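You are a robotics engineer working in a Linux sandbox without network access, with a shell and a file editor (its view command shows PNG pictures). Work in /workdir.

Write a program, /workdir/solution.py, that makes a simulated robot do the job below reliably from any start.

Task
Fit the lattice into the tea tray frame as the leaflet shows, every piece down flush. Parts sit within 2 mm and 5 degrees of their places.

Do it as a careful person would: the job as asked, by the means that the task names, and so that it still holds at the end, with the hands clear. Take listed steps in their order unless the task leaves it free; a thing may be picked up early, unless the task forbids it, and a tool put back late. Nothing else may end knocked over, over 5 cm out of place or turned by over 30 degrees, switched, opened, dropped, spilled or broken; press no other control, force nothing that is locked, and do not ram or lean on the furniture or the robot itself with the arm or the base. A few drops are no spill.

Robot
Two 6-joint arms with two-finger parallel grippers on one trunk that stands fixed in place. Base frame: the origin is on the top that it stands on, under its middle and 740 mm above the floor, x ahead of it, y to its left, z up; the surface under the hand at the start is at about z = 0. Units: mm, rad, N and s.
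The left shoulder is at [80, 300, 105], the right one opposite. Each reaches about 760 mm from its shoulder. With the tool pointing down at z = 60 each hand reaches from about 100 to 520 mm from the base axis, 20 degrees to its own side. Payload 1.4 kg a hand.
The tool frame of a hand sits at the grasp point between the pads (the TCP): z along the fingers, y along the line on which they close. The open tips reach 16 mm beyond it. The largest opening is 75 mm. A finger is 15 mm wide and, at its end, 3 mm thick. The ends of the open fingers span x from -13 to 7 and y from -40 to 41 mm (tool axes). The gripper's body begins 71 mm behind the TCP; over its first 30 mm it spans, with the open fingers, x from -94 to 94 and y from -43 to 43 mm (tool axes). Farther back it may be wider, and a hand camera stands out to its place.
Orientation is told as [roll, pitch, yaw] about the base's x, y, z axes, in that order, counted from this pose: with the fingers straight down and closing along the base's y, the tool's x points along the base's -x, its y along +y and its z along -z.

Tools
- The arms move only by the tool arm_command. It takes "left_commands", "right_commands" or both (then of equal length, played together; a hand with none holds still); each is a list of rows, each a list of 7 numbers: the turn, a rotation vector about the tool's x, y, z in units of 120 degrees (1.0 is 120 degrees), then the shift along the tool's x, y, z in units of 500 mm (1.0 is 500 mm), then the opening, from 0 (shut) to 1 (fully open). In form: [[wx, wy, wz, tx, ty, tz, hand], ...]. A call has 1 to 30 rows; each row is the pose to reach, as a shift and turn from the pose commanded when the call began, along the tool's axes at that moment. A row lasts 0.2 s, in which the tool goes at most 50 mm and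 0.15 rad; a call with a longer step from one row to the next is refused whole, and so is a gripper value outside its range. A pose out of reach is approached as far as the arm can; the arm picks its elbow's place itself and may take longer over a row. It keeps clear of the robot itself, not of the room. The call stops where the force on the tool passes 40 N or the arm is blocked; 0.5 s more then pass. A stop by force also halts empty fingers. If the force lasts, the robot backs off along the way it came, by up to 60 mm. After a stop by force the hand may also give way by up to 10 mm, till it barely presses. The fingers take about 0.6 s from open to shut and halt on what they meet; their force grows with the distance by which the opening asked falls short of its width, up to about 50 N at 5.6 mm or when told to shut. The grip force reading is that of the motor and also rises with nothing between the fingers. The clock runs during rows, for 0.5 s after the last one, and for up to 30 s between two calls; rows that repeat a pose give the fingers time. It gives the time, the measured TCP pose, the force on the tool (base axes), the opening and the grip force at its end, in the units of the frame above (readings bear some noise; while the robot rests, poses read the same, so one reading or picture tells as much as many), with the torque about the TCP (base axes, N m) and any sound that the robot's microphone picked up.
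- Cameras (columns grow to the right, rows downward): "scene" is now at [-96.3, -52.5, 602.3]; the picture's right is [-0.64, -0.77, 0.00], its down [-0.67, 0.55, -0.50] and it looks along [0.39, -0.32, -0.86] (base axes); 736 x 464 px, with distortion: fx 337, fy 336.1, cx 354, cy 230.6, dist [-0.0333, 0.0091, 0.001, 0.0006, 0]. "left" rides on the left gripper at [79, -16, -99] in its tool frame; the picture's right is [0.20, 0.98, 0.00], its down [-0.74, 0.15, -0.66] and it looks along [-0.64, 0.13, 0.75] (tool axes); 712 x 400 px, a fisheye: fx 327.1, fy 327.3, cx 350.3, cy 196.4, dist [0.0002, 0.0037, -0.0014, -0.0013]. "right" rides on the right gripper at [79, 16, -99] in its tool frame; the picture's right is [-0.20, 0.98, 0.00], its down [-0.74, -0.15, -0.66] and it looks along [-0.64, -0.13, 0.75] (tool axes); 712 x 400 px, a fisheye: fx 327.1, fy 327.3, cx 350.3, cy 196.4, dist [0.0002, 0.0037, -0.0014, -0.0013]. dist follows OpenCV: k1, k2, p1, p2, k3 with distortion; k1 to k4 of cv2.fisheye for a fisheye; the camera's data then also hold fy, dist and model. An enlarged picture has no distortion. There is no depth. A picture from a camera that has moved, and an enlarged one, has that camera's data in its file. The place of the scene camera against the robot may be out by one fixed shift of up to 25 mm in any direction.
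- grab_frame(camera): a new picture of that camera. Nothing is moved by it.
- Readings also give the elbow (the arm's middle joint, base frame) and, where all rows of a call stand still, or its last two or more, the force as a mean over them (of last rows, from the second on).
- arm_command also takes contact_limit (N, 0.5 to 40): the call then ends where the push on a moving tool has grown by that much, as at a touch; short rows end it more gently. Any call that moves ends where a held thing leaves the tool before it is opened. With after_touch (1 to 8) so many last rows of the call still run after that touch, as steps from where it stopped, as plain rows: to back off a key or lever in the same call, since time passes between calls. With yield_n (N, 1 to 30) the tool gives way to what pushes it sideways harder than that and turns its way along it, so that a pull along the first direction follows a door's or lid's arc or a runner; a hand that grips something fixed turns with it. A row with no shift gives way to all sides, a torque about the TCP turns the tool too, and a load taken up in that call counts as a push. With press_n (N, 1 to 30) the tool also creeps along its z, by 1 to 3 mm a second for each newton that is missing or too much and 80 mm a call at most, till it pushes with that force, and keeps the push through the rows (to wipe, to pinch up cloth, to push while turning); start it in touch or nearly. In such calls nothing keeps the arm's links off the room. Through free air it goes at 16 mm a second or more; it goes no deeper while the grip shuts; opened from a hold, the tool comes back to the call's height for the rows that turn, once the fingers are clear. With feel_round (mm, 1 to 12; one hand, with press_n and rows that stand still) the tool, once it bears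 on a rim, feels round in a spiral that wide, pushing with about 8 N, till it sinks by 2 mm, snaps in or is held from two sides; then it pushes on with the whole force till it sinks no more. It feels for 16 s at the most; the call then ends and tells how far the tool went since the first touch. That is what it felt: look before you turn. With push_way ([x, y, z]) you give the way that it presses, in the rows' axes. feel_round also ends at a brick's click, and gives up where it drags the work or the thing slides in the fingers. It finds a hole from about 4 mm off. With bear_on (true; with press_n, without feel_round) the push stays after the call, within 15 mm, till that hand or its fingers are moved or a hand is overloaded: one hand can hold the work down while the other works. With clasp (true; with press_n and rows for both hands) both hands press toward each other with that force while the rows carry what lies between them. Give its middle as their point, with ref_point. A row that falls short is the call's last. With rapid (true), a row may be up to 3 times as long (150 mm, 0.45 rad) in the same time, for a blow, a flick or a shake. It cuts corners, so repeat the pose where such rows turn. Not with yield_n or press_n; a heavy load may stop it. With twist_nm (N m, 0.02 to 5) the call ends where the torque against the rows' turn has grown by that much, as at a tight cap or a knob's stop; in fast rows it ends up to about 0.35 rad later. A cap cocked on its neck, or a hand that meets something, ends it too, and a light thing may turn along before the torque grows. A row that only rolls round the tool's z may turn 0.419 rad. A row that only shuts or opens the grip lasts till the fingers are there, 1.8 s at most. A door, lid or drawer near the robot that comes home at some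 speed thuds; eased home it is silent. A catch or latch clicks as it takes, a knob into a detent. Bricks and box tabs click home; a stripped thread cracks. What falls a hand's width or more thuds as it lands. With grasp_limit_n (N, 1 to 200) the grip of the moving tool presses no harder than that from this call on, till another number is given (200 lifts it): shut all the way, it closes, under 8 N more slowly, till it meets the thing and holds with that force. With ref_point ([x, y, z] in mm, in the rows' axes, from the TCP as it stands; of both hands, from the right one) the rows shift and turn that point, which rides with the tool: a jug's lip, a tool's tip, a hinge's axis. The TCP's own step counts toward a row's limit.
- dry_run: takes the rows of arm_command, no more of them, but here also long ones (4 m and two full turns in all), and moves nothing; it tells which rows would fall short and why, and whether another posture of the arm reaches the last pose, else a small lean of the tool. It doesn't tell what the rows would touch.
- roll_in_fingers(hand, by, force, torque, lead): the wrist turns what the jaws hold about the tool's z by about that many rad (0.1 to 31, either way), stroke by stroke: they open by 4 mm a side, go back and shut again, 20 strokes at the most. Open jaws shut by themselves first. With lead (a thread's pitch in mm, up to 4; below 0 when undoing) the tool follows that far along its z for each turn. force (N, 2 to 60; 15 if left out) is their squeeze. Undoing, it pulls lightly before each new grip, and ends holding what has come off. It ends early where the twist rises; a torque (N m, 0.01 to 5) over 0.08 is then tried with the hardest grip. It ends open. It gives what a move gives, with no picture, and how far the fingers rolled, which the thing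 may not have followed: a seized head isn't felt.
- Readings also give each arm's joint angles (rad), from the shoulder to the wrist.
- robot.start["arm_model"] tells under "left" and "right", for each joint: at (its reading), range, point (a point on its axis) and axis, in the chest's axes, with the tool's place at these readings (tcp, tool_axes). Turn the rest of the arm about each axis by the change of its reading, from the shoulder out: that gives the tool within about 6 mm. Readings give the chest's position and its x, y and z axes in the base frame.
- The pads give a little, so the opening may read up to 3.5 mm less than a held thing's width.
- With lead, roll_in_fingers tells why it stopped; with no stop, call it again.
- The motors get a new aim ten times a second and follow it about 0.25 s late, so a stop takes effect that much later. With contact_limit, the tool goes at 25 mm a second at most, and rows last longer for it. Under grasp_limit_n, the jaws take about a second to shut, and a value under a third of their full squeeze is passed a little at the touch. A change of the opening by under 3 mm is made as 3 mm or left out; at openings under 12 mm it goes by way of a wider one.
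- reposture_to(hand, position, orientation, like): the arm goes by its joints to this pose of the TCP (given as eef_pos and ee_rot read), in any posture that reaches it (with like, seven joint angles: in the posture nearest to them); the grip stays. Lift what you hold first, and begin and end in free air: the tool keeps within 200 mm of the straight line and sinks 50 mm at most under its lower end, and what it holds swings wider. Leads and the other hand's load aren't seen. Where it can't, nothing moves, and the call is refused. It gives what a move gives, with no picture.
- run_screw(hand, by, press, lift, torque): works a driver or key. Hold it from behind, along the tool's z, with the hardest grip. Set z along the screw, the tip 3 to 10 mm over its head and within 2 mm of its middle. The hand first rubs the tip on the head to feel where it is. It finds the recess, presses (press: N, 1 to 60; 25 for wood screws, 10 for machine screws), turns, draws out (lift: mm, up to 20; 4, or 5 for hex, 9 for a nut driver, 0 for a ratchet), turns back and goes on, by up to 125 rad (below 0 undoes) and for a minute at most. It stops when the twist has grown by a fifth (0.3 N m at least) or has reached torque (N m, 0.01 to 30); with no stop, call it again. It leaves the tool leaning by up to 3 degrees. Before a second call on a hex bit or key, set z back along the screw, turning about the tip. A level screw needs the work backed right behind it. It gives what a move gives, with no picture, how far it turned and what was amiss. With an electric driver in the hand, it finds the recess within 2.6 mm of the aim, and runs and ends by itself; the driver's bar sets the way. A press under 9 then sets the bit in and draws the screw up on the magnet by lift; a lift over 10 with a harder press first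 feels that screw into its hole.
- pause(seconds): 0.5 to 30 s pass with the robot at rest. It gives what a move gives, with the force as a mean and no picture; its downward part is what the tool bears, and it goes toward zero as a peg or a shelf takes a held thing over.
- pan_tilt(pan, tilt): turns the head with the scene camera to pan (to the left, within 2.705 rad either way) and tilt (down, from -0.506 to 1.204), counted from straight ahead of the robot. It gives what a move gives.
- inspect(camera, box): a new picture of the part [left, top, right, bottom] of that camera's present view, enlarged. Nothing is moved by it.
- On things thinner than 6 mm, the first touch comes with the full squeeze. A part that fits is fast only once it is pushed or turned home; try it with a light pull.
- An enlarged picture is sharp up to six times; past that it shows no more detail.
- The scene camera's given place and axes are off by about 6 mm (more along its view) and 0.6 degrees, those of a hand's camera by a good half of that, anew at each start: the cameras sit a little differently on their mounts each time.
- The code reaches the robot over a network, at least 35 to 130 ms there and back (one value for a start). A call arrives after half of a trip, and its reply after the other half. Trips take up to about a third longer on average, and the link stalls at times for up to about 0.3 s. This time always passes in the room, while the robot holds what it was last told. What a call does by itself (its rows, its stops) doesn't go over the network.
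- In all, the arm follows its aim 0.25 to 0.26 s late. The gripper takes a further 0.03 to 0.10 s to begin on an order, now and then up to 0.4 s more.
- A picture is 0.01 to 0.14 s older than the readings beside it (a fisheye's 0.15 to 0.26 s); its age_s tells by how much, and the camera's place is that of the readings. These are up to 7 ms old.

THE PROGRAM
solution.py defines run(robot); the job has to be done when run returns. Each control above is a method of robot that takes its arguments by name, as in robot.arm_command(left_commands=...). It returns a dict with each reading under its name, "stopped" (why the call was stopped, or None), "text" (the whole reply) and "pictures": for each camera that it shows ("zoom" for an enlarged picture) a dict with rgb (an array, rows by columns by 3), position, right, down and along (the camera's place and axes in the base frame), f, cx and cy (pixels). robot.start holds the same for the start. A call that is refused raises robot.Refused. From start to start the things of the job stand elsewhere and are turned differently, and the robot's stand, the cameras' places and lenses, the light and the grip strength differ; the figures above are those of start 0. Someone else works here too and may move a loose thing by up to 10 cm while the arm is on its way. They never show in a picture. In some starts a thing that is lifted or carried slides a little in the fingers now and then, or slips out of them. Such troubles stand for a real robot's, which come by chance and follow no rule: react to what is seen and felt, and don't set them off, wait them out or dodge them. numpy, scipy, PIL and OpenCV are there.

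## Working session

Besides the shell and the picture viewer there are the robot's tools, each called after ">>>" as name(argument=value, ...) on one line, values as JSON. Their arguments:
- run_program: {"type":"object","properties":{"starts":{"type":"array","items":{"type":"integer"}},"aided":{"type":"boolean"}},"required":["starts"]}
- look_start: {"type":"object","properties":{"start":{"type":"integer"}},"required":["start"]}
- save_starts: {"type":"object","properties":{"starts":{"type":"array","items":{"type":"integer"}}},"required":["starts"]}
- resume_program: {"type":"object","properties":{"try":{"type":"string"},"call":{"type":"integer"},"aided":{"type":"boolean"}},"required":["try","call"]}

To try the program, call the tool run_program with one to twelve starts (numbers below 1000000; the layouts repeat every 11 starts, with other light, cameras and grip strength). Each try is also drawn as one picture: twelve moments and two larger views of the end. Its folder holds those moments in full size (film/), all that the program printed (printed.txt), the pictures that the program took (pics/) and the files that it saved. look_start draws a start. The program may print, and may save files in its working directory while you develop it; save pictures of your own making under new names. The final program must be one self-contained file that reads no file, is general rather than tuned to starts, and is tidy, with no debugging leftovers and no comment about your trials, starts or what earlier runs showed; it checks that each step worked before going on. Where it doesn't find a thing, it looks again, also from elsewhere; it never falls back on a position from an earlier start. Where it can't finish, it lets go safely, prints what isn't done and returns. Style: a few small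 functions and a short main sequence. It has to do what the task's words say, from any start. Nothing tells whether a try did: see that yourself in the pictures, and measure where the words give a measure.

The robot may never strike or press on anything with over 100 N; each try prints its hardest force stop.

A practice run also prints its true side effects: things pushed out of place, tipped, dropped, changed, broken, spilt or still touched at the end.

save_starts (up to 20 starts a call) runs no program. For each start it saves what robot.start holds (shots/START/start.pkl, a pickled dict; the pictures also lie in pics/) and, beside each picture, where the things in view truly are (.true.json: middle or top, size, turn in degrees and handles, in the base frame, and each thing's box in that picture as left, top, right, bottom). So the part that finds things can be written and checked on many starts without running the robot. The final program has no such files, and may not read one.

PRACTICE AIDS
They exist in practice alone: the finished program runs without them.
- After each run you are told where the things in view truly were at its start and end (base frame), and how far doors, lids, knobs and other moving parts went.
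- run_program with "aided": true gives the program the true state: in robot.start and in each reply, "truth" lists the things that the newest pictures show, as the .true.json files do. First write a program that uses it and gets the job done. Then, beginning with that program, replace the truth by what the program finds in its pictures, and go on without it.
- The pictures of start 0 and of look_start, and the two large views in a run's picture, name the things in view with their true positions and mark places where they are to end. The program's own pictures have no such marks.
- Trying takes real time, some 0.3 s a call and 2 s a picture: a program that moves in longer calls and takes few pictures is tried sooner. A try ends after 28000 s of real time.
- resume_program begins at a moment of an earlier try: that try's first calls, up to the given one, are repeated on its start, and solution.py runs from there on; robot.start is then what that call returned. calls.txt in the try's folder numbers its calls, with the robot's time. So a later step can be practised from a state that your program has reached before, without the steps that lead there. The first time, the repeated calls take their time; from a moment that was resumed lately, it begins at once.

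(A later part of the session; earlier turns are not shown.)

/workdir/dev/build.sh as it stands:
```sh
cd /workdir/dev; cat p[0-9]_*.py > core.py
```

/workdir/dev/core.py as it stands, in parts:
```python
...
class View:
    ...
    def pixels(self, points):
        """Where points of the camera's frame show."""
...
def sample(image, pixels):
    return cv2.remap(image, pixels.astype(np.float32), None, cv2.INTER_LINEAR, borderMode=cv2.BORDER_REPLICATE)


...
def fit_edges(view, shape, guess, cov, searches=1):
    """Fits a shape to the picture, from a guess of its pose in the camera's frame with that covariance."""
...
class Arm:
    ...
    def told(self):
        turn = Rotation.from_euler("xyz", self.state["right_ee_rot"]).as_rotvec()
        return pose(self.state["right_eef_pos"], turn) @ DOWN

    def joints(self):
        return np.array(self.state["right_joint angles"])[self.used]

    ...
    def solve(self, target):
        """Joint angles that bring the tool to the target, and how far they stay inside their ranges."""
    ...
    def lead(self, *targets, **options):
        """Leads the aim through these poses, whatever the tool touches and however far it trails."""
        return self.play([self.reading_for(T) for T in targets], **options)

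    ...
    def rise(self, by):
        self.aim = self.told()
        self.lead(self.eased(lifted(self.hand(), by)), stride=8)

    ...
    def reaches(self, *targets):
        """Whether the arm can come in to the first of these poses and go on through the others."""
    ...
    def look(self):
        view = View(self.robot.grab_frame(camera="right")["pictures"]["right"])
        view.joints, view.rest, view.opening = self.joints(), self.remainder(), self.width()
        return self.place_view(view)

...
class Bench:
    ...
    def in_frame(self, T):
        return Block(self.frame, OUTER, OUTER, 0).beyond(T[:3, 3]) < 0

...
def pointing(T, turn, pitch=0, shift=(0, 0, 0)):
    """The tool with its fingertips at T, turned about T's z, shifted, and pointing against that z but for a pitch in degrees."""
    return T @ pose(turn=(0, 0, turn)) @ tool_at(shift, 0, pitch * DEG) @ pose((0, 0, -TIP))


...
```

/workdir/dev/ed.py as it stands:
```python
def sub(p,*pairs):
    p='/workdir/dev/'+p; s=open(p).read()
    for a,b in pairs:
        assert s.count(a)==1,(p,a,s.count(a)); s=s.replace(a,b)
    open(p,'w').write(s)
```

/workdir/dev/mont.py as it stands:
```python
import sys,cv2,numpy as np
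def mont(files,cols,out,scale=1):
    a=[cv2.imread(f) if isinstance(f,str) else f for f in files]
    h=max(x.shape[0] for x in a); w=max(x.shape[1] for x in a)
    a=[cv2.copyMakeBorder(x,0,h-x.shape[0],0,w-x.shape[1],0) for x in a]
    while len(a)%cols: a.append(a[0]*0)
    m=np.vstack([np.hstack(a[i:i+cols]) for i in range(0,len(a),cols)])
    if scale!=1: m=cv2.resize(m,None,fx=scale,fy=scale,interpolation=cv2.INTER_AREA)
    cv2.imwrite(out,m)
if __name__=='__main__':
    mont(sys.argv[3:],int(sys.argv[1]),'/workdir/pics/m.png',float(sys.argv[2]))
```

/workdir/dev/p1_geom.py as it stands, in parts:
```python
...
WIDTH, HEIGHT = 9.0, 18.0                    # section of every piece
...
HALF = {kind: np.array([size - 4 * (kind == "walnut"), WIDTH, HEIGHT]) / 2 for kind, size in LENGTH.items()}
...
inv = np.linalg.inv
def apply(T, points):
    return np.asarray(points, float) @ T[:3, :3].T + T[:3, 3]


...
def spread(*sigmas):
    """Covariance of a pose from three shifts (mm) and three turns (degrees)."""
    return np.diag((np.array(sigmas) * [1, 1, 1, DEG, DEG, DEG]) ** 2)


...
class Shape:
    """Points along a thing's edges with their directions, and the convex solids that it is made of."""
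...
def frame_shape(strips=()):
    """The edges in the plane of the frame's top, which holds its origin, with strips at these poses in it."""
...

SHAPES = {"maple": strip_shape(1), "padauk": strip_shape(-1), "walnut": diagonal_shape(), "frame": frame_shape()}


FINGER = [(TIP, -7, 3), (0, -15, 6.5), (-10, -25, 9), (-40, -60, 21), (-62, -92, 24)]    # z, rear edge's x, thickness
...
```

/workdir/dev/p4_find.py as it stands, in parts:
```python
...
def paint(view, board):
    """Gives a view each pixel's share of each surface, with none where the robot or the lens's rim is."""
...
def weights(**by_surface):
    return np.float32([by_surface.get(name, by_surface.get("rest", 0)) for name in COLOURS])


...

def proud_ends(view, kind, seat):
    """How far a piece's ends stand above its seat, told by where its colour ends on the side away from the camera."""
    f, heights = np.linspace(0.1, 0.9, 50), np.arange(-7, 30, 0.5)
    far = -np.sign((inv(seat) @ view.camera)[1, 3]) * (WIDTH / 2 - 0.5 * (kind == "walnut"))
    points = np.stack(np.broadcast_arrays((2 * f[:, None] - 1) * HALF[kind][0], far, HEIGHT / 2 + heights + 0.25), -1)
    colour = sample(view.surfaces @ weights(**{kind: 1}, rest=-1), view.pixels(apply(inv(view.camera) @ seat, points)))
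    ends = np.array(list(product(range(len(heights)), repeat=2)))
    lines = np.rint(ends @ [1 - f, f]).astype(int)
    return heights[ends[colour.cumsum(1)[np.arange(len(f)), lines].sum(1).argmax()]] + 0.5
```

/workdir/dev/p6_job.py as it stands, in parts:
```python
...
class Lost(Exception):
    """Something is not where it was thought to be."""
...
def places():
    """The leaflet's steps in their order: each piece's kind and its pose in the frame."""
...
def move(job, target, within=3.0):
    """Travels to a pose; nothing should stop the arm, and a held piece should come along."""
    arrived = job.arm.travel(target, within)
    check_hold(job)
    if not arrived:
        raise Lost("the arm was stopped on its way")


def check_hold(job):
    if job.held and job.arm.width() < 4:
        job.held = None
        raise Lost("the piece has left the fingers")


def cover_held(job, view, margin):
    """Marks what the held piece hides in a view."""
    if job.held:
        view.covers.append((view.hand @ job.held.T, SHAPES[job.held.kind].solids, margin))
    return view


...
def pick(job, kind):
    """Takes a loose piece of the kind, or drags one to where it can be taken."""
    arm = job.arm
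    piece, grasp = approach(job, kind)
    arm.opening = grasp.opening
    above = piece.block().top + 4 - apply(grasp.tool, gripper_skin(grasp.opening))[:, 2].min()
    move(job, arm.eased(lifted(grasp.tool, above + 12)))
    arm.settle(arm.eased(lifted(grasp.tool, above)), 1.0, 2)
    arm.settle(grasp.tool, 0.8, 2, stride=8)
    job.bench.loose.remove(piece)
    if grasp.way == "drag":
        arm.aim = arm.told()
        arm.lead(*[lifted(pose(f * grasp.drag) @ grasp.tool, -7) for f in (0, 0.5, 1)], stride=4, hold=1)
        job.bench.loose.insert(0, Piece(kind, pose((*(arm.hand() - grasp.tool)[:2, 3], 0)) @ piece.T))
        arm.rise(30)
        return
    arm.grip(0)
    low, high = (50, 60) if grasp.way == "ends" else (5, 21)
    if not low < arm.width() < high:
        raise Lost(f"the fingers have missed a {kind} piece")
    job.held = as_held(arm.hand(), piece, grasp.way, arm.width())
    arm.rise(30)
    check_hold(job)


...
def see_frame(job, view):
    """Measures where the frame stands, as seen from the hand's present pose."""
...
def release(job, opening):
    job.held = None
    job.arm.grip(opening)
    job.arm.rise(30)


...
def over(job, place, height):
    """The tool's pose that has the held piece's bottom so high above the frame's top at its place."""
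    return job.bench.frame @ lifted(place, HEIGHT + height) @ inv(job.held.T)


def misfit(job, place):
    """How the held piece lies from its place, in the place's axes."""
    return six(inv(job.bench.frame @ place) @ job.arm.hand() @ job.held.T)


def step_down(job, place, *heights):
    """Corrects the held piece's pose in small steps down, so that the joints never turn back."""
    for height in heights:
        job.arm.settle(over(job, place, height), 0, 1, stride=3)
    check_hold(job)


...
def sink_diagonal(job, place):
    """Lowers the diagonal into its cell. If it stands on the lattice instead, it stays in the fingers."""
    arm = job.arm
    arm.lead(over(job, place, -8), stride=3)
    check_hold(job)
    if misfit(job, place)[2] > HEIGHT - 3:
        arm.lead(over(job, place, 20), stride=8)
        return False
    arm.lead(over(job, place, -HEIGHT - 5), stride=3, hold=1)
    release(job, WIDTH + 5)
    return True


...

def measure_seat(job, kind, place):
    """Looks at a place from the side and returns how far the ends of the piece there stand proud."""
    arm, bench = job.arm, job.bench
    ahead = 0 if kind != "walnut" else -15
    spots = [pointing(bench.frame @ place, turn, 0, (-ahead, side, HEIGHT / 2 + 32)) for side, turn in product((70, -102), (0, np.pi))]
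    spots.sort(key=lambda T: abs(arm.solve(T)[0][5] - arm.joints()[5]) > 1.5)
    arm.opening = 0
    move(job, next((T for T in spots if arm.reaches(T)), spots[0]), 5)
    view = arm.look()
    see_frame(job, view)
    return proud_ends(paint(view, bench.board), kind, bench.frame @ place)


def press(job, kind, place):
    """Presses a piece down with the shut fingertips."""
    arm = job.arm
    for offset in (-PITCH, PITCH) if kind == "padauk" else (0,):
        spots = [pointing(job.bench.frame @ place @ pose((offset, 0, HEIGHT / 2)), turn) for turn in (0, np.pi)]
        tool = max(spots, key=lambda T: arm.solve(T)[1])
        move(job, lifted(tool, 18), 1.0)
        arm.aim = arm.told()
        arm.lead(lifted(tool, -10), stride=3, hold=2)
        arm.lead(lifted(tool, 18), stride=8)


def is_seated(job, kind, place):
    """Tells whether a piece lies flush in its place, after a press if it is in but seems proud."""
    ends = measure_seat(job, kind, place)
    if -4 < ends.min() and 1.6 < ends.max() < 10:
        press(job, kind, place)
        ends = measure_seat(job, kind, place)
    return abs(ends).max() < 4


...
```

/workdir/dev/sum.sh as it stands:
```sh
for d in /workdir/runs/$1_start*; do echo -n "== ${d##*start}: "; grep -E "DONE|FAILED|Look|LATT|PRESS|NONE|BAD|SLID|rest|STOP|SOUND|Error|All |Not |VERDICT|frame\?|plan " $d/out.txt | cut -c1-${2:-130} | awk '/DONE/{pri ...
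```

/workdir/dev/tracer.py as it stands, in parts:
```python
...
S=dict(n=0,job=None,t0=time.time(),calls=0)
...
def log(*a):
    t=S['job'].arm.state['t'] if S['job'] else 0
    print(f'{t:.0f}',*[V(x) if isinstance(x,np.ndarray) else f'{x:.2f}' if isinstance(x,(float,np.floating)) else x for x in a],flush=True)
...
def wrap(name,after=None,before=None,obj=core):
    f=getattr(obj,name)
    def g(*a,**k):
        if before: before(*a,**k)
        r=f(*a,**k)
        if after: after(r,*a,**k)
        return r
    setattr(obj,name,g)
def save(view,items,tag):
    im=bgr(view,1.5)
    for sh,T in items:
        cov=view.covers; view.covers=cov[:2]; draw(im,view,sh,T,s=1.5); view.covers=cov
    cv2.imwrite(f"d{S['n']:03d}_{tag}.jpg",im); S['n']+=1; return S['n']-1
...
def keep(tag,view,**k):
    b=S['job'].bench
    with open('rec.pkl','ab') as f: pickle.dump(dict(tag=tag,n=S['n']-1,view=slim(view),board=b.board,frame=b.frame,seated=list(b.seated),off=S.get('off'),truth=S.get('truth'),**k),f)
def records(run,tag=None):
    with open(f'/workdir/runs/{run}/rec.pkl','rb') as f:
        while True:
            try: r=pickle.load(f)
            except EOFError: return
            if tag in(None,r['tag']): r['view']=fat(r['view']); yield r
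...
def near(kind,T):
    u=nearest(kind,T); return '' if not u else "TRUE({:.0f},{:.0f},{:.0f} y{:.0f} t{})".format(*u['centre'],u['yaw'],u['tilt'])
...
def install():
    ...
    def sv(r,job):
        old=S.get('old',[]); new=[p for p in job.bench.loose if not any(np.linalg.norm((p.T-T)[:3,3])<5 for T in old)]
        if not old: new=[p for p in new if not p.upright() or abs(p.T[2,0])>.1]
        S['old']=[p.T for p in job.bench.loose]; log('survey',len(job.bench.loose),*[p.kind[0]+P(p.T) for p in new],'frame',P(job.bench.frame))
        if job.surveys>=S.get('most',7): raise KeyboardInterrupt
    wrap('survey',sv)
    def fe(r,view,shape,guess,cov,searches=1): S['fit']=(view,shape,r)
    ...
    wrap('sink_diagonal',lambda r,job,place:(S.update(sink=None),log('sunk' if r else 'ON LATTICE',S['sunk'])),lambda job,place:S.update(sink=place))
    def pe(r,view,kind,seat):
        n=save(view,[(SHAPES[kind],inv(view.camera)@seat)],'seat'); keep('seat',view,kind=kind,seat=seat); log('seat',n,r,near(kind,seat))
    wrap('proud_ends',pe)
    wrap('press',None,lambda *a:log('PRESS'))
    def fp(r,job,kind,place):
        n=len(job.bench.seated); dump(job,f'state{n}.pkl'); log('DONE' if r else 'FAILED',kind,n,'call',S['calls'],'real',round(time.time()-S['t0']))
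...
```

```bash
cd /workdir && sh dev/sum.sh 023
```

```text
== 22: m1 m2 m3 p4 p5 p6 
   Looking again: a walnut piece has not gone into its place. 
   427 plan sides (394,-275,40 y-38 p6 r-0) open 23 cost 33 dry 10 
   444 plan sides (397,-276,40 y-42 p7 r-0) open 23 cost 47 dry 0 
   461 held BAD 22 0.44/140 [-1.6 0.5 -15.3 -0.1 14.8 -0.0] true- [-0.8 -0.2 -1.9] t 4 SLID 
   461 rest (233,-13,33 y60 p15 r0) piece (236,-9,18 y60 p0 r0) 
   468 STOP stopped in row 1 (right hand): the force on the tool passed its limit at 40 N (the readings are from after the stop); the 
   Looking again: the fingers have missed a walnut piece. 
   Looking again: the frame is not to be seen. 
   Looking again: the frame is not to be seen. 
   Looking again: the frame is not to be seen. 
   Looking again: the frame is not to be seen. 
   Looking again: the frame is not to be seen. 
   Looking again: the frame is not to be seen. 
   Looking again: the frame is not to be seen. 
   Looking again: the frame is not to be seen. 
   Looking again: the frame is not to be seen. 
   Looking again: the frame is not to be seen. 
   Looking again: the frame is not to be seen. 
   Looking again: the frame is not to be seen. 
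   Looking again: the frame is not to be seen. 
   976 FAILED walnut 6 call 692 real 807 
   Not fitted: walnut, walnut, walnut, walnut, walnut, walnut, walnut, walnut 
   986 VERDICT missing 14 m(371,-300,23 y90 p0 r0) m(320,-300,23 y90 p0 r0) m(269,-300,23 y90 p0 r0) 
== 24: m1 m2 
   Looking again: a maple piece has not gone into its place. m3 p4 
   345 held 16 0.86/86 [25.6 0.1 -13.2 0.0 0.2 0.1] true- [-0.9 0.0 -2.2] t 3 SLID p5 p6 
   476 ON LATTICE [2.5 0.6 17.5 0.5 -0.7 -0.2] 
   Looking again: a walnut piece has not gone into its place. 
   532 plan sides (395,-275,42 y-43 p1 r-0) open 23 cost 34 dry 9 
   551 plan sides (398,-275,42 y-44 p1 r-0) open 23 cost 40 dry 0 
   564 held BAD 26 0.36/135 [0.5 0.6 -14.2 0.0 14.7 -0.1] true- [-1.4 0.4 -4.1] t 1 SLID 
   564 rest (292,-527,32 y-44 p15 r0) piece (295,-530,18 y-44 p0 r0) 
   Looking again: a walnut piece has not gone into its place. 
   647 plan sides (395,-271,40 y-44 p4 r-0) open 23 cost 30 dry 0 
   664 plan sides (395,-274,42 y-36 p0 r-0) open 26 cost 28 dry 0 
   678 held BAD 31 0.48/130 [0.8 0.6 -12.1 -0.0 7.6 -0.1] true- [2.4 0.5 -4.2] t 1 SLID 
   678 rest (292,-528,30 y-44 p8 r0) piece (295,-530,18 y-44 p0 r0) 
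   704 frame? 34 0.99 815 [2.6 -7.8 0.0 0.0 -0.1 6.5] 
   Looking again: a walnut piece has not gone into its place. 
   773 plan sides (392,-274,40 y-32 p7 r-0) open 23 cost 34 dry 0 
   789 plan sides (396,-274,43 y-35 p-3 r-0) open 23 cost 32 dry 0 
   804 held BAD 37 0.22/128 [3.0 0.4 -15.5 -0.0 7.8 0.0] true- [-3.2 -0.2 -4.6] t 7 SLID 
   804 rest (293,-529,33 y-44 p8 r0) piece (295,-530,18 y-44 p0 r0) 
   810 STOP stopped in row 7 (right hand): the force on the tool passed its limit at 40 N (the readings are from after the stop); the 
   Looking again: the fingers have missed a walnut piece. 
   Looking again: the frame is not to be seen. 
   Looking again: the frame is not to be seen. 

== 29: m1 m2 m3 
   Looking again: a padauk piece has not gone into its place. p4 p5 p6 
   Looking again: a walnut piece has not gone into its place. 
   480 plan sides (391,-272,38 y-38 p26 r-0) open 23 cost 51 dry 14 
   Looking again: a walnut piece is not where it was. 
   555 plan sides (395,-274,43 y-37 p-4 r-0) open 26 cost 28 dry 0 
   570 held BAD 26 0.34/119 [3.8 0.1 -12.3 0.0 7.7 -0.0] true- [-0.2 0.3 -6.0] t 6 SLID 
   570 rest (234,-588,30 y-60 p8 r0) piece (235,-590,18 y-60 p0 r0) 
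   576 STOP stopped in row 8 (right hand): the force on the tool passed its limit at 40 N (the readings are from after the stop); the 
   593 held 28 0.61/127 [0.9 -0.2 -14.2 0.0 -0.1 0.1] true- [-1.3 1.1 3.6] t 5 SLID 
   597 frame? 29 0.08 813 [-0.0 0.0 0.0 0.0 0.0 0.0] 
   Looking again: the frame is not where it was. 
   Looking again: the frame is not to be seen. 
   Looking again: the frame is not to be seen. 
   Looking again: the frame is not to be seen. 
   Looking again: the frame is not to be seen. 
   Looking again: the frame is not to be seen. 
   Looking again: the frame is not to be seen. 
   Looking again: the frame is not to be seen. 
   Looking again: the frame is not to be seen. 
   Looking again: the frame is not to be seen. 
   Looking again: the frame is not to be seen. 
   Looking again: the frame is not to be seen. 
   Looking again: the frame is not to be seen. 

== 32: m1 m2 m3 p4 p5 p6 
   Looking again: a walnut piece has not gone into its place. 
   404 plan sides (393,-275,43 y-41 p13 r-0) open 23 cost 39 dry 8 
   420 plan sides (395,-272,39 y-46 p-20 r-0) open 23 cost 55 dry 0 
   424 plan sides (398,-276,42 y-43 p-1 r-0) open 23 cost 33 dry 0 
   427 plan sides (397,-273,39 y-41 p5 r-0) open 23 cost 35 dry 0 
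   441 held BAD 24 0.31/128 [-0.4 -0.1 -11.8 0.0 14.8 0.0] true- [2.6 0.4 -3.2] t 3 SLID 
   441 rest (292,-525,29 y-44 p15 r0) piece (295,-529,18 y-44 p0 r0) 
   Looking again: a walnut piece is not where it was. 
   Looking again: the frame is not to be seen. 
   Looking again: the frame is not to be seen. 
   Looking again: the frame is not to be seen. 
   Looking again: the frame is not to be seen. 
   Looking again: the frame is not to be seen. 
   Looking again: the frame is not to be seen. 
   Looking again: the frame is not to be seen. 
   Looking again: the frame is not to be seen. 
   Looking again: the frame is not to be seen. 
   Looking again: the frame is not to be seen. 
   Looking again: the frame is not to be seen. 
   Looking again: the frame is not to be seen. 
   Looking again: the frame is not to be seen. 
   919 FAILED walnut 6 call 693 real 815 
   Not fitted: walnut, walnut, walnut, walnut, walnut, walnut, walnut, walnut 
```

```bash
cd /workdir && for s in 22 32; do sed -n '/DONE padauk 6/,$p' runs/023_start$s/out.txt | cut -c1-150 | head -16; done; for s in 22 24 29 32; do grep " seat" runs/023_start$s/out.txt | cut -d' ' -f4-7 | sed 's/TRUE//' | tr '\n' ';'; echo; done; cd runs; python ../dev/mont.py 2 0.7 $(ls 023_start22/d*seat.jpg | tail -1) $(ls 023_start32/d*seat.jpg | tail -1)
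```

```text
348 DONE padauk 6 call 238 real 285
354 see 18 w (205,-459,18 y180 p-0 r0) -> (205,-460,18 y179 p0 r0) 0.80 13 TRUE(205,-460,18 y0 t0)
363 got w 8.00 [0.2 -14.8 0.3]
369 held 19 0.83/132 [0.6 0.1 -14.8 0.0 0.2 -0.0] true- [-0.7 0.3 0.5] t 0 
384 lined [-0.0 0.3]
390 sunk [0.0 -0.1 10.8 0.1 -0.2 -0.1]
393 seat 20 [23.5 -6.0] TRUE(396,-275,23 y-45 t0)
Looking again: a walnut piece has not gone into its place.
427 survey 8 w(396,-276,27 y142 p9 r90) w(142,-380,4 y47 p0 r90) frame (320,-300,32 y-0 p0 r0)
427 plan sides (394,-275,40 y-38 p6 r-0) open 23 cost 33 dry 10
444 see 21 w (396,-276,27 y142 p9 r90) -> (399,-278,25 y138 p8 r90) 0.67 1 TRUE(396,-275,23 y-45 t0)
444 plan sides (397,-276,40 y-42 p7 r-0) open 23 cost 47 dry 0
454 got w 8.00 [0.7 -15.6 14.9]
461 held BAD 22 0.44/140 [-1.6 0.5 -15.3 -0.1 14.8 -0.0] true- [-0.8 -0.2 -1.9] t 4 SLID
461 rest (233,-13,33 y60 p15 r0) piece (236,-9,18 y60 p0 r0)
468 STOP stopped in row 1 (right hand): the force on the tool passed its limit at 40 N (the readings are from after the stop); the commanded pose is n
332 DONE padauk 6 call 241 real 282
340 see 18 w (233,-478,18 y91 p0 r0) -> (233,-478,18 y90 p0 r-0) 0.85 13 TRUE(233,-477,18 y93 t0)
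347 got w 8.00 [0.2 -14.4 0.1]
352 held 19 0.78/133 [-1.4 -0.2 -14.3 0.1 0.0 0.0] true- [-0.5 -0.0 0.4] t 1 
363 lined [-0.3 -0.4]
369 sunk [0.4 1.8 10.6 0.1 -0.3 -0.2]
372 seat 20 [22.5 -6.5] TRUE(397,-274,23 y135 t0)
Looking again: a walnut piece has not gone into its place.
404 survey 8 w(396,-277,28 y139 p2 r90) w(286,-716,4 y-3 p-0 r90) frame (320,-300,32 y0 p0 r0)
404 plan sides (393,-275,43 y-41 p13 r-0) open 23 cost 39 dry 8
420 see 21 w (396,-277,28 y139 p2 r90) -> (401,-278,23 y134 p5 r90) 0.70 1 TRUE(397,-274,23 y135 t0)
420 plan sides (395,-272,39 y-46 p-20 r-0) open 23 cost 55 dry 0
424 see 22 w (401,-278,23 y134 p5 r90) -> (398,-275,26 y137 p9 r90) 0.75 2 TRUE(397,-274,23 y135 t0)
424 plan sides (398,-276,42 y-43 p-1 r-0) open 23 cost 33 dry 0
427 see 23 w (398,-275,26 y137 p9 r90) -> (398,-275,26 y139 p10 r90) 0.71 3 TRUE(397,-274,23 y135 t0)
427 plan sides (397,-273,39 y-41 p5 r-0) open 23 cost 35 dry 0
[0.5 0.0] (371,-300,23 y-90;[0.0 0.0] (320,-300,23 y90;[0.5 0.5] (269,-300,23 y-90;[1.0 1.0] (320,-249,23 y0;[0.5 0.5] (320,-300,23 y0;[0.0 1.0] (320,-351,23 y180;[23.5 -6.0] (396,-275,23 y-45;
[0.5 0.5] (371,-300,23 y-90;[0.5 0.0] (320,-300,23 y-90;[19.5 15.0] (269,-300,38 y90;[1.0 0.5] (269,-300,23 y90;[0.5 1.0] (319,-249,23 y0;[0.5 0.5] (319,-300,23 y0;[0.0 0.5] (320,-351,23 y-180;[22.5 -6.5] (396,-274,23 y-45;[12.5 -5.5] (396,-274,23 y-45;[9.0 -4.5] (395,-273,23 y-38;
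[0.5 -0.5] (371,-300,23 y90;[-0.5 -0.5] (320,-300,23 y90;[0.0 0.5] (269,-300,23 y90;[7.0 20.0] (321,-249,35 y0;[1.0 0.5] (320,-249,23 y0;[0.5 0.0] (320,-300,23 y0;[0.5 0.5] (320,-351,23 y-180;[24.5 -6.5] (397,-274,23 y-45;
[1.0 0.5] (371,-300,23 y-90;[1.5 -1.0] (320,-300,23 y-90;[1.0 0.5] (269,-300,23 y-90;[0.5 0.5] (320,-249,23 y0;[0.5 0.5] (320,-300,23 y0;[0.5 0.5] (320,-351,23 y0;[22.5 -6.5] (397,-274,23 y135;
```

View /workdir/pics/m.png

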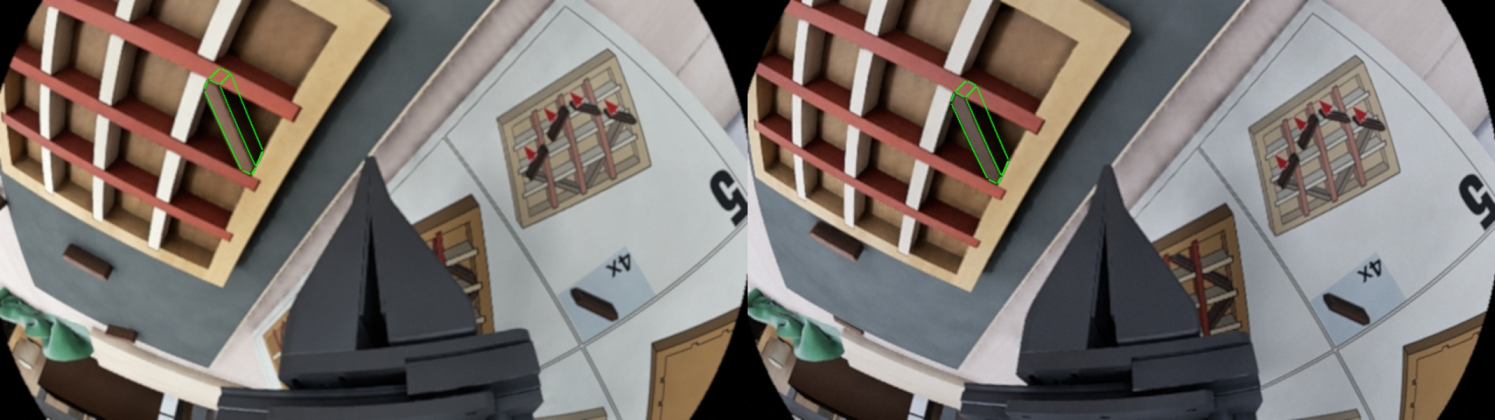

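```bash
cd /workdir
grep -A5 "DONE maple 2" runs/023_start24/out.txt | cut -c1-130; grep -A5 "DONE maple 3" runs/023_start29/out.txt | cut -c1-130; grep -B4 -A3 "476 ON LATT" runs/023_start24/out.txt | cut -c1-130; grep -h " held " runs/023_start*/out.txt | grep -v BAD | sed -E 's/.*held [0-9]+ ([0-9.]+)\/([0-9]+) \[([^ ]+) .*true- \[(.*)\] t ([0-9]+).*/\1 [\4]t\5/' | tr '\n' ';' | cut -c1-1300; echo; grep -h lined runs/023_start*/out.txt | cut -d' ' -f3- | tr '\n' ';'
```

```text
157 DONE maple 2 call 101 real 149
163 see 6 m (360,41,18 y4 p0 r0) -> (361,41,18 y4 p-0 r0) 0.92 13 TRUE(361,42,18 y-176 t0)
170 got w 8.20 [25.2 -12.7 -0.0]
179 held 7 0.92/119 [26.2 -0.1 -12.7 0.1 -0.0 -0.1] true- [-1.0 -0.2 0.7] t 0 
186 lined [-0.1 -0.6]
199 seat 8 [19.5 15.0] TRUE(269,-300,38 y90 t7)
194 DONE maple 3 call 130 real 171
203 see 9 p (280,-641,18 y-0 p-0 r-0) -> (280,-640,18 y-0 p-0 r-0) 0.92 13 TRUE(280,-640,18 y0 t0)
211 got w 7.90 [25.5 -15.1 0.2]
218 held 10 0.88/84 [25.6 0.1 -15.1 -0.0 0.2 -0.1] true- [-0.3 0.7 -0.2] t 0 
225 lined [-0.0 0.0]
239 seat 11 [7.0 20.0] TRUE(321,-249,35 y0 t3)
429 see 21 w (295,-505,18 y180 p-0 r-0) -> (295,-506,18 y180 p-0 r0) 0.82 13 TRUE(295,-505,18 y0 t0)
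437 got w 7.80 [0.1 -15.3 0.2]
441 held 22 0.76/131 [0.2 0.1 -15.1 0.2 0.2 0.0] true- [-0.6 0.5 0.4] t 1 
473 lined [-0.2 -0.7] [1.0 1.2] [0.9 -0.7] [-0.2 0.1]
476 ON LATTICE [2.5 0.6 17.5 0.5 -0.7 -0.2]
479 held 23 0.77/130 [0.1 0.0 -15.0 0.2 0.3 -0.0] true- [-0.9 0.6 0.4] t 1 
489 lined [-0.1 -0.1]
496 sunk [-0.0 0.7 10.1 -0.1 -0.1 -0.0]
0.74 [0.1 0.1 0.9]t0;0.67 [0.8 0.5 0.2]t1;0.85 [-0.0 -0.2 0.6]t0;0.78 [-0.6 -0.4 -0.0]t0;0.77 [-0.1 -0.1 -0.0]t1;0.82 [-2.0 -0.3 0.6]t0;0.83 [-0.7 0.3 0.5]t0;0.94 [-0.7 0.3 -0.3]t0;0.91 [-0.6 -0.2 0.9]t1;0.92 [-1.0 -0.2 0.7]t0;0.89 [0.3 -1.2 -0.2]t1;0.88 [-0.6 -0.0 -0.3]t1;0.86 [-0.9 0.0 -2.2]t3;0.84 [-0.7 -0.6 0.1]t0;0.76 [-0.6 0.5 0.4]t1;0.77 [-0.9 0.6 0.4]t1;0.79 [-0.6 1.0 0.3]t1;0.78 [-0.4 -0.2 -0.4]t1;0.84 [0.4 0.1 0.6]t0;0.84 [0.9 0.4 -0.0]t1;0.89 [0.4 -0.1 -0.2]t0;0.88 [-0.3 0.7 -0.2]t0;0.85 [-0.4 -0.3 -0.8]t0;0.86 [-0.6 -0.0 -0.1]t1;0.85 [-1.0 0.3 0.6]t0;0.83 [-0.3 -0.7 0.5]t1;0.61 [-1.3 1.1 3.6]t5;0.95 [0.1 0.2 0.1]t0;0.92 [-0.5 -0.3 -0.4]t0;0.88 [-0.4 -0.1 -0.5]t1;0.86 [-0.4 0.9 -0.7]t0;0.87 [0.7 -0.4 0.1]t0;0.90 [-0.5 1.2 -0.2]t0;0.78 [-0.5 -0.0 0.4]t1;

[0.1 -0.3];[0.0 0.5];[-0.8 0.0] [-0.4 0.2];[-0.6 0.1] [0.2 0.4];[-0.5 -0.7] [0.8 -0.0] [-0.3 -0.0];[-0.1 -0.2];[-0.0 0.3];[-0.2 -1.2] [-0.3 0.1];[0.2 -1.4] [-0.1 -0.4];[-0.1 -0.6];[0.3 -0.6];[1.6 1.1] [0.2 -0.4];[-0.5 0.5];[-0.6 0.0] [0.8 -0.4] [1.2 -0.1] [-0.3 0.1];[-0.2 -0.7] [1.0 1.2] [0.9 -0.7] [-0.2 0.1];[-0.1 -0.1];[-0.5 -1.0] [0.4 0.2];[-0.7 -0.1] [-1.1 -0.4] [0.9 1.0] [1.2 0.3];[0.2 -0.5];[-0.0 1.0];[-0.1 0.7];[-0.0 0.0];[0.4 0.2];[-0.7 0.1] [0.3 -0.4];[0.1 0.3];[-1.4 0.1] [-0.1 -0.1];[1.1 -0.0] [-0.1 -0.3];[0.2 0.8];[-0.1 -0.3];[0.1 -0.4];[1.6 0.4] [1.0 0.5] [-0.8 0.2] [0.6 0.1];[0.5 -0.6] [-0.5 0.7];[-0.3 -0.4];
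```

```bash
cd /workdir/dev && python - <<'E'
from ed import sub
import re
sub('p1_geom.py',('''"frame": frame_shape()}
''','''"frame": frame_shape()}
DIAGONAL_TOP = Shape([(a, b) for a, b in SHAPES["walnut"].edges if min(a[2], b[2]) > 0], [SHAPES["walnut"].corners])
'''))
s=open('p4_find.py').read(); i=s.index('def proud_ends')
s=s[:i]+'''def strip_heights(view, kind, seat):
    """How far a strip's ends stand above its seat, told by where its colour ends on the side away from the camera."""
    f, heights = np.linspace(0.1, 0.9, 50), np.arange(-7, 30, 0.5)
    far = -np.sign((inv(seat) @ view.camera)[1, 3]) * WIDTH / 2
    points = np.stack(np.broadcast_arrays((2 * f[:, None] - 1) * HALF[kind][0], far, HEIGHT / 2 + heights), -1)
    colour = sample(view.surfaces @ weights(**{kind: 1}, rest=-1), view.pixels(apply(inv(view.camera) @ seat, points)))
    ends = np.array(list(product(range(len(heights)), repeat=2)))
    lines = np.rint(ends @ [1 - f, f]).astype(int)
    return heights[ends[colour.cumsum(1)[np.arange(len(f)), lines].sum(1).argmax()]]


def diagonal_heights(view, seat):
    """How far a diagonal's ends stand above its seat, told by the edges of its top; None if they are not there."""
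    own = inv(view.camera) @ seat
    fit = fit_edges(view, DIAGONAL_TOP, own, spread(0.6, 0.35, 2.5, 1, 3.5, 0.5))
    return apply(inv(own) @ fit.T, np.outer((-1, 1), HALF["walnut"] * (1, 0, 0)))[:, 2] if fit.share > 0.55 else None
'''
open('p4_find.py','w').write(s)
s=open('p6_job.py').read(); i=s.index('def measure_seat'); j=s.index('def press')
s=s[:i]+'''def measure_seat(job, kind, place):
    """Looks at a place from both sides and returns how far the ends of the piece there stand proud."""
    arm, bench, found = job.arm, job.bench, []
    arm.opening = 0
    for side in (1, -1):
        spots = [pointing(bench.frame @ place, turn, 0, (15 * (kind == "walnut"), side * np.cos(turn) * off - arm.mount[1, 3], 41))
                 for off, turn in product((85, 60), (0, np.pi))]
        spots.sort(key=lambda T: abs(arm.solve(T)[0][5] - arm.joints()[5]) > 1.5)
        spot = next((T for T in spots if arm.reaches(T)), None)
        if spot is not None:
            move(job, spot, 5)
            view = paint(arm.look(), bench.board)
            see_frame(job, view)
            seat = bench.frame @ place
            found.append(diagonal_heights(view, seat) if kind == "walnut" else strip_heights(view, kind, seat))
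    return np.mean([ends for ends in found if ends is not None] or [(-HEIGHT, -HEIGHT)], axis=0)


'''+s[j:]
open('p6_job.py','w').write(s)
sub('p6_job.py',
('''    if -4 < ends.min() and 1.6 < ends.max() < 10:''','''    if -3 < ends.min() and 1.3 < ends.max() < 10:'''),
('''    return abs(ends).max() < 4''','''    return abs(ends).max() < 3'''),
('''    arm.lead(over(job, place, -8), stride=3)
    check_hold(job)
    if misfit(job, place)[2] > HEIGHT - 3:
        arm.lead(over(job, place, 20), stride=8)
        return False
''','''    step_down(job, place, 0.6, -1, -3, -5.5)
    arm.aim = arm.told()
    if misfit(job, place)[2] > HEIGHT - 2.5:
        arm.rise(25)
        return False
'''),
('''    arm.rise(30)
    check_hold(job)
''','''    arm.rise(30)
    check_hold(job)
    if job.bench.in_frame(piece.T):
        try:
            see_frame(job, cover_held(job, arm.look(), 4))
        except Lost:
            arm.lead(grasp.tool, stride=4)
            release(job, grasp.opening)
            raise Lost("a piece sticks in the frame")
'''))
sub('tracer.py',
('''    def pe(r,view,kind,seat):
        n=save(view,[(SHAPES[kind],inv(view.camera)@seat)],'seat'); keep('seat',view,kind=kind,seat=seat); log('seat',n,r,near(kind,seat))
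    wrap('proud_ends',pe)
''','''    def pe(r,view,kind,seat):
        n=save(view,[(SHAPES[kind],inv(view.camera)@seat)],'seat'); keep('seat',view,kind=kind,seat=seat); S.setdefault('se',[]).extend([n,r]+[S['fit'][2].share]*(kind=='walnut'))
    wrap('strip_heights',pe); wrap('diagonal_heights',lambda r,view,seat:pe(r,view,'walnut',seat))
    wrap('measure_seat',lambda r,job,kind,place:log('seat',r,*S.pop('se',[]),near(kind,job.bench.frame@place)))
'''),
('''        if job.surveys>=S.get('most',7): raise KeyboardInterrupt
    wrap('survey',sv)''','''    def sb(job):
        if job.surveys>=S.get('most',7): raise KeyboardInterrupt
    wrap('survey',sv,sb)'''))
E
sh build.sh; cat > t33.py <<'E'
from tracer import *
for s in (22,24,29,32):
    for r in records(f'023_start{s}','seat'):
        v=paint(r['view'],r['board'])
        if r['kind']=='walnut':
            own=inv(v.camera)@r['seat']; f=fit_edges(v, DIAGONAL_TOP, own, spread(0.6, 0.35, 2.5, 1, 3.5, 0.5))
            e=[fit_edges(v, DIAGONAL_TOP, inv(v.camera)@r['frame']@p, spread(0.6, 0.35, 2.5, 1, 3.5, 0.5)).share for k,p in places()[7:]]
            print(s,diagonal_heights(v,r['seat']),round(f.share,2),'empty',np.array(e).round(2).tolist())
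E
python t33.py
```

```text
22 [1.4 1.2] 0.66 empty [0.25, 0.3, 0.42, 0.0, 0.19, 0.0, 0.43]
24 [-0.1  0.3] 0.85 empty [0.22, 0.31, 0.34, 0.0, 0.27, 0.0, 0.5]
24 [-0.4 -0. ] 0.85 empty [0.28, 0.31, 0.32, 0.0, 0.31, 0.0, 0.43]
24 [-0.1 -0.4] 0.89 empty [0.28, 0.37, 0.43, 0.0, 0.24, 0.0, 0.45]
29 [-0.2 -0.2] 0.74 empty [0.24, 0.26, 0.28, 0.0, 0.44, 0.0, 0.41]
32 [-0.3 -0.1] 0.57 empty [0.25, 0.28, 0.33, 0.0, 0.39, 0.0, 0.48]
```

```bash
cd /workdir && wc -l dev/p*.py dev/core.py
```

```text
   231 dev/p1_geom.py
   142 dev/p2_view.py
   248 dev/p3_arm.py
   195 dev/p4_find.py
   153 dev/p5_plan.py
   406 dev/p6_job.py
  1375 dev/core.py
  2750 total
```

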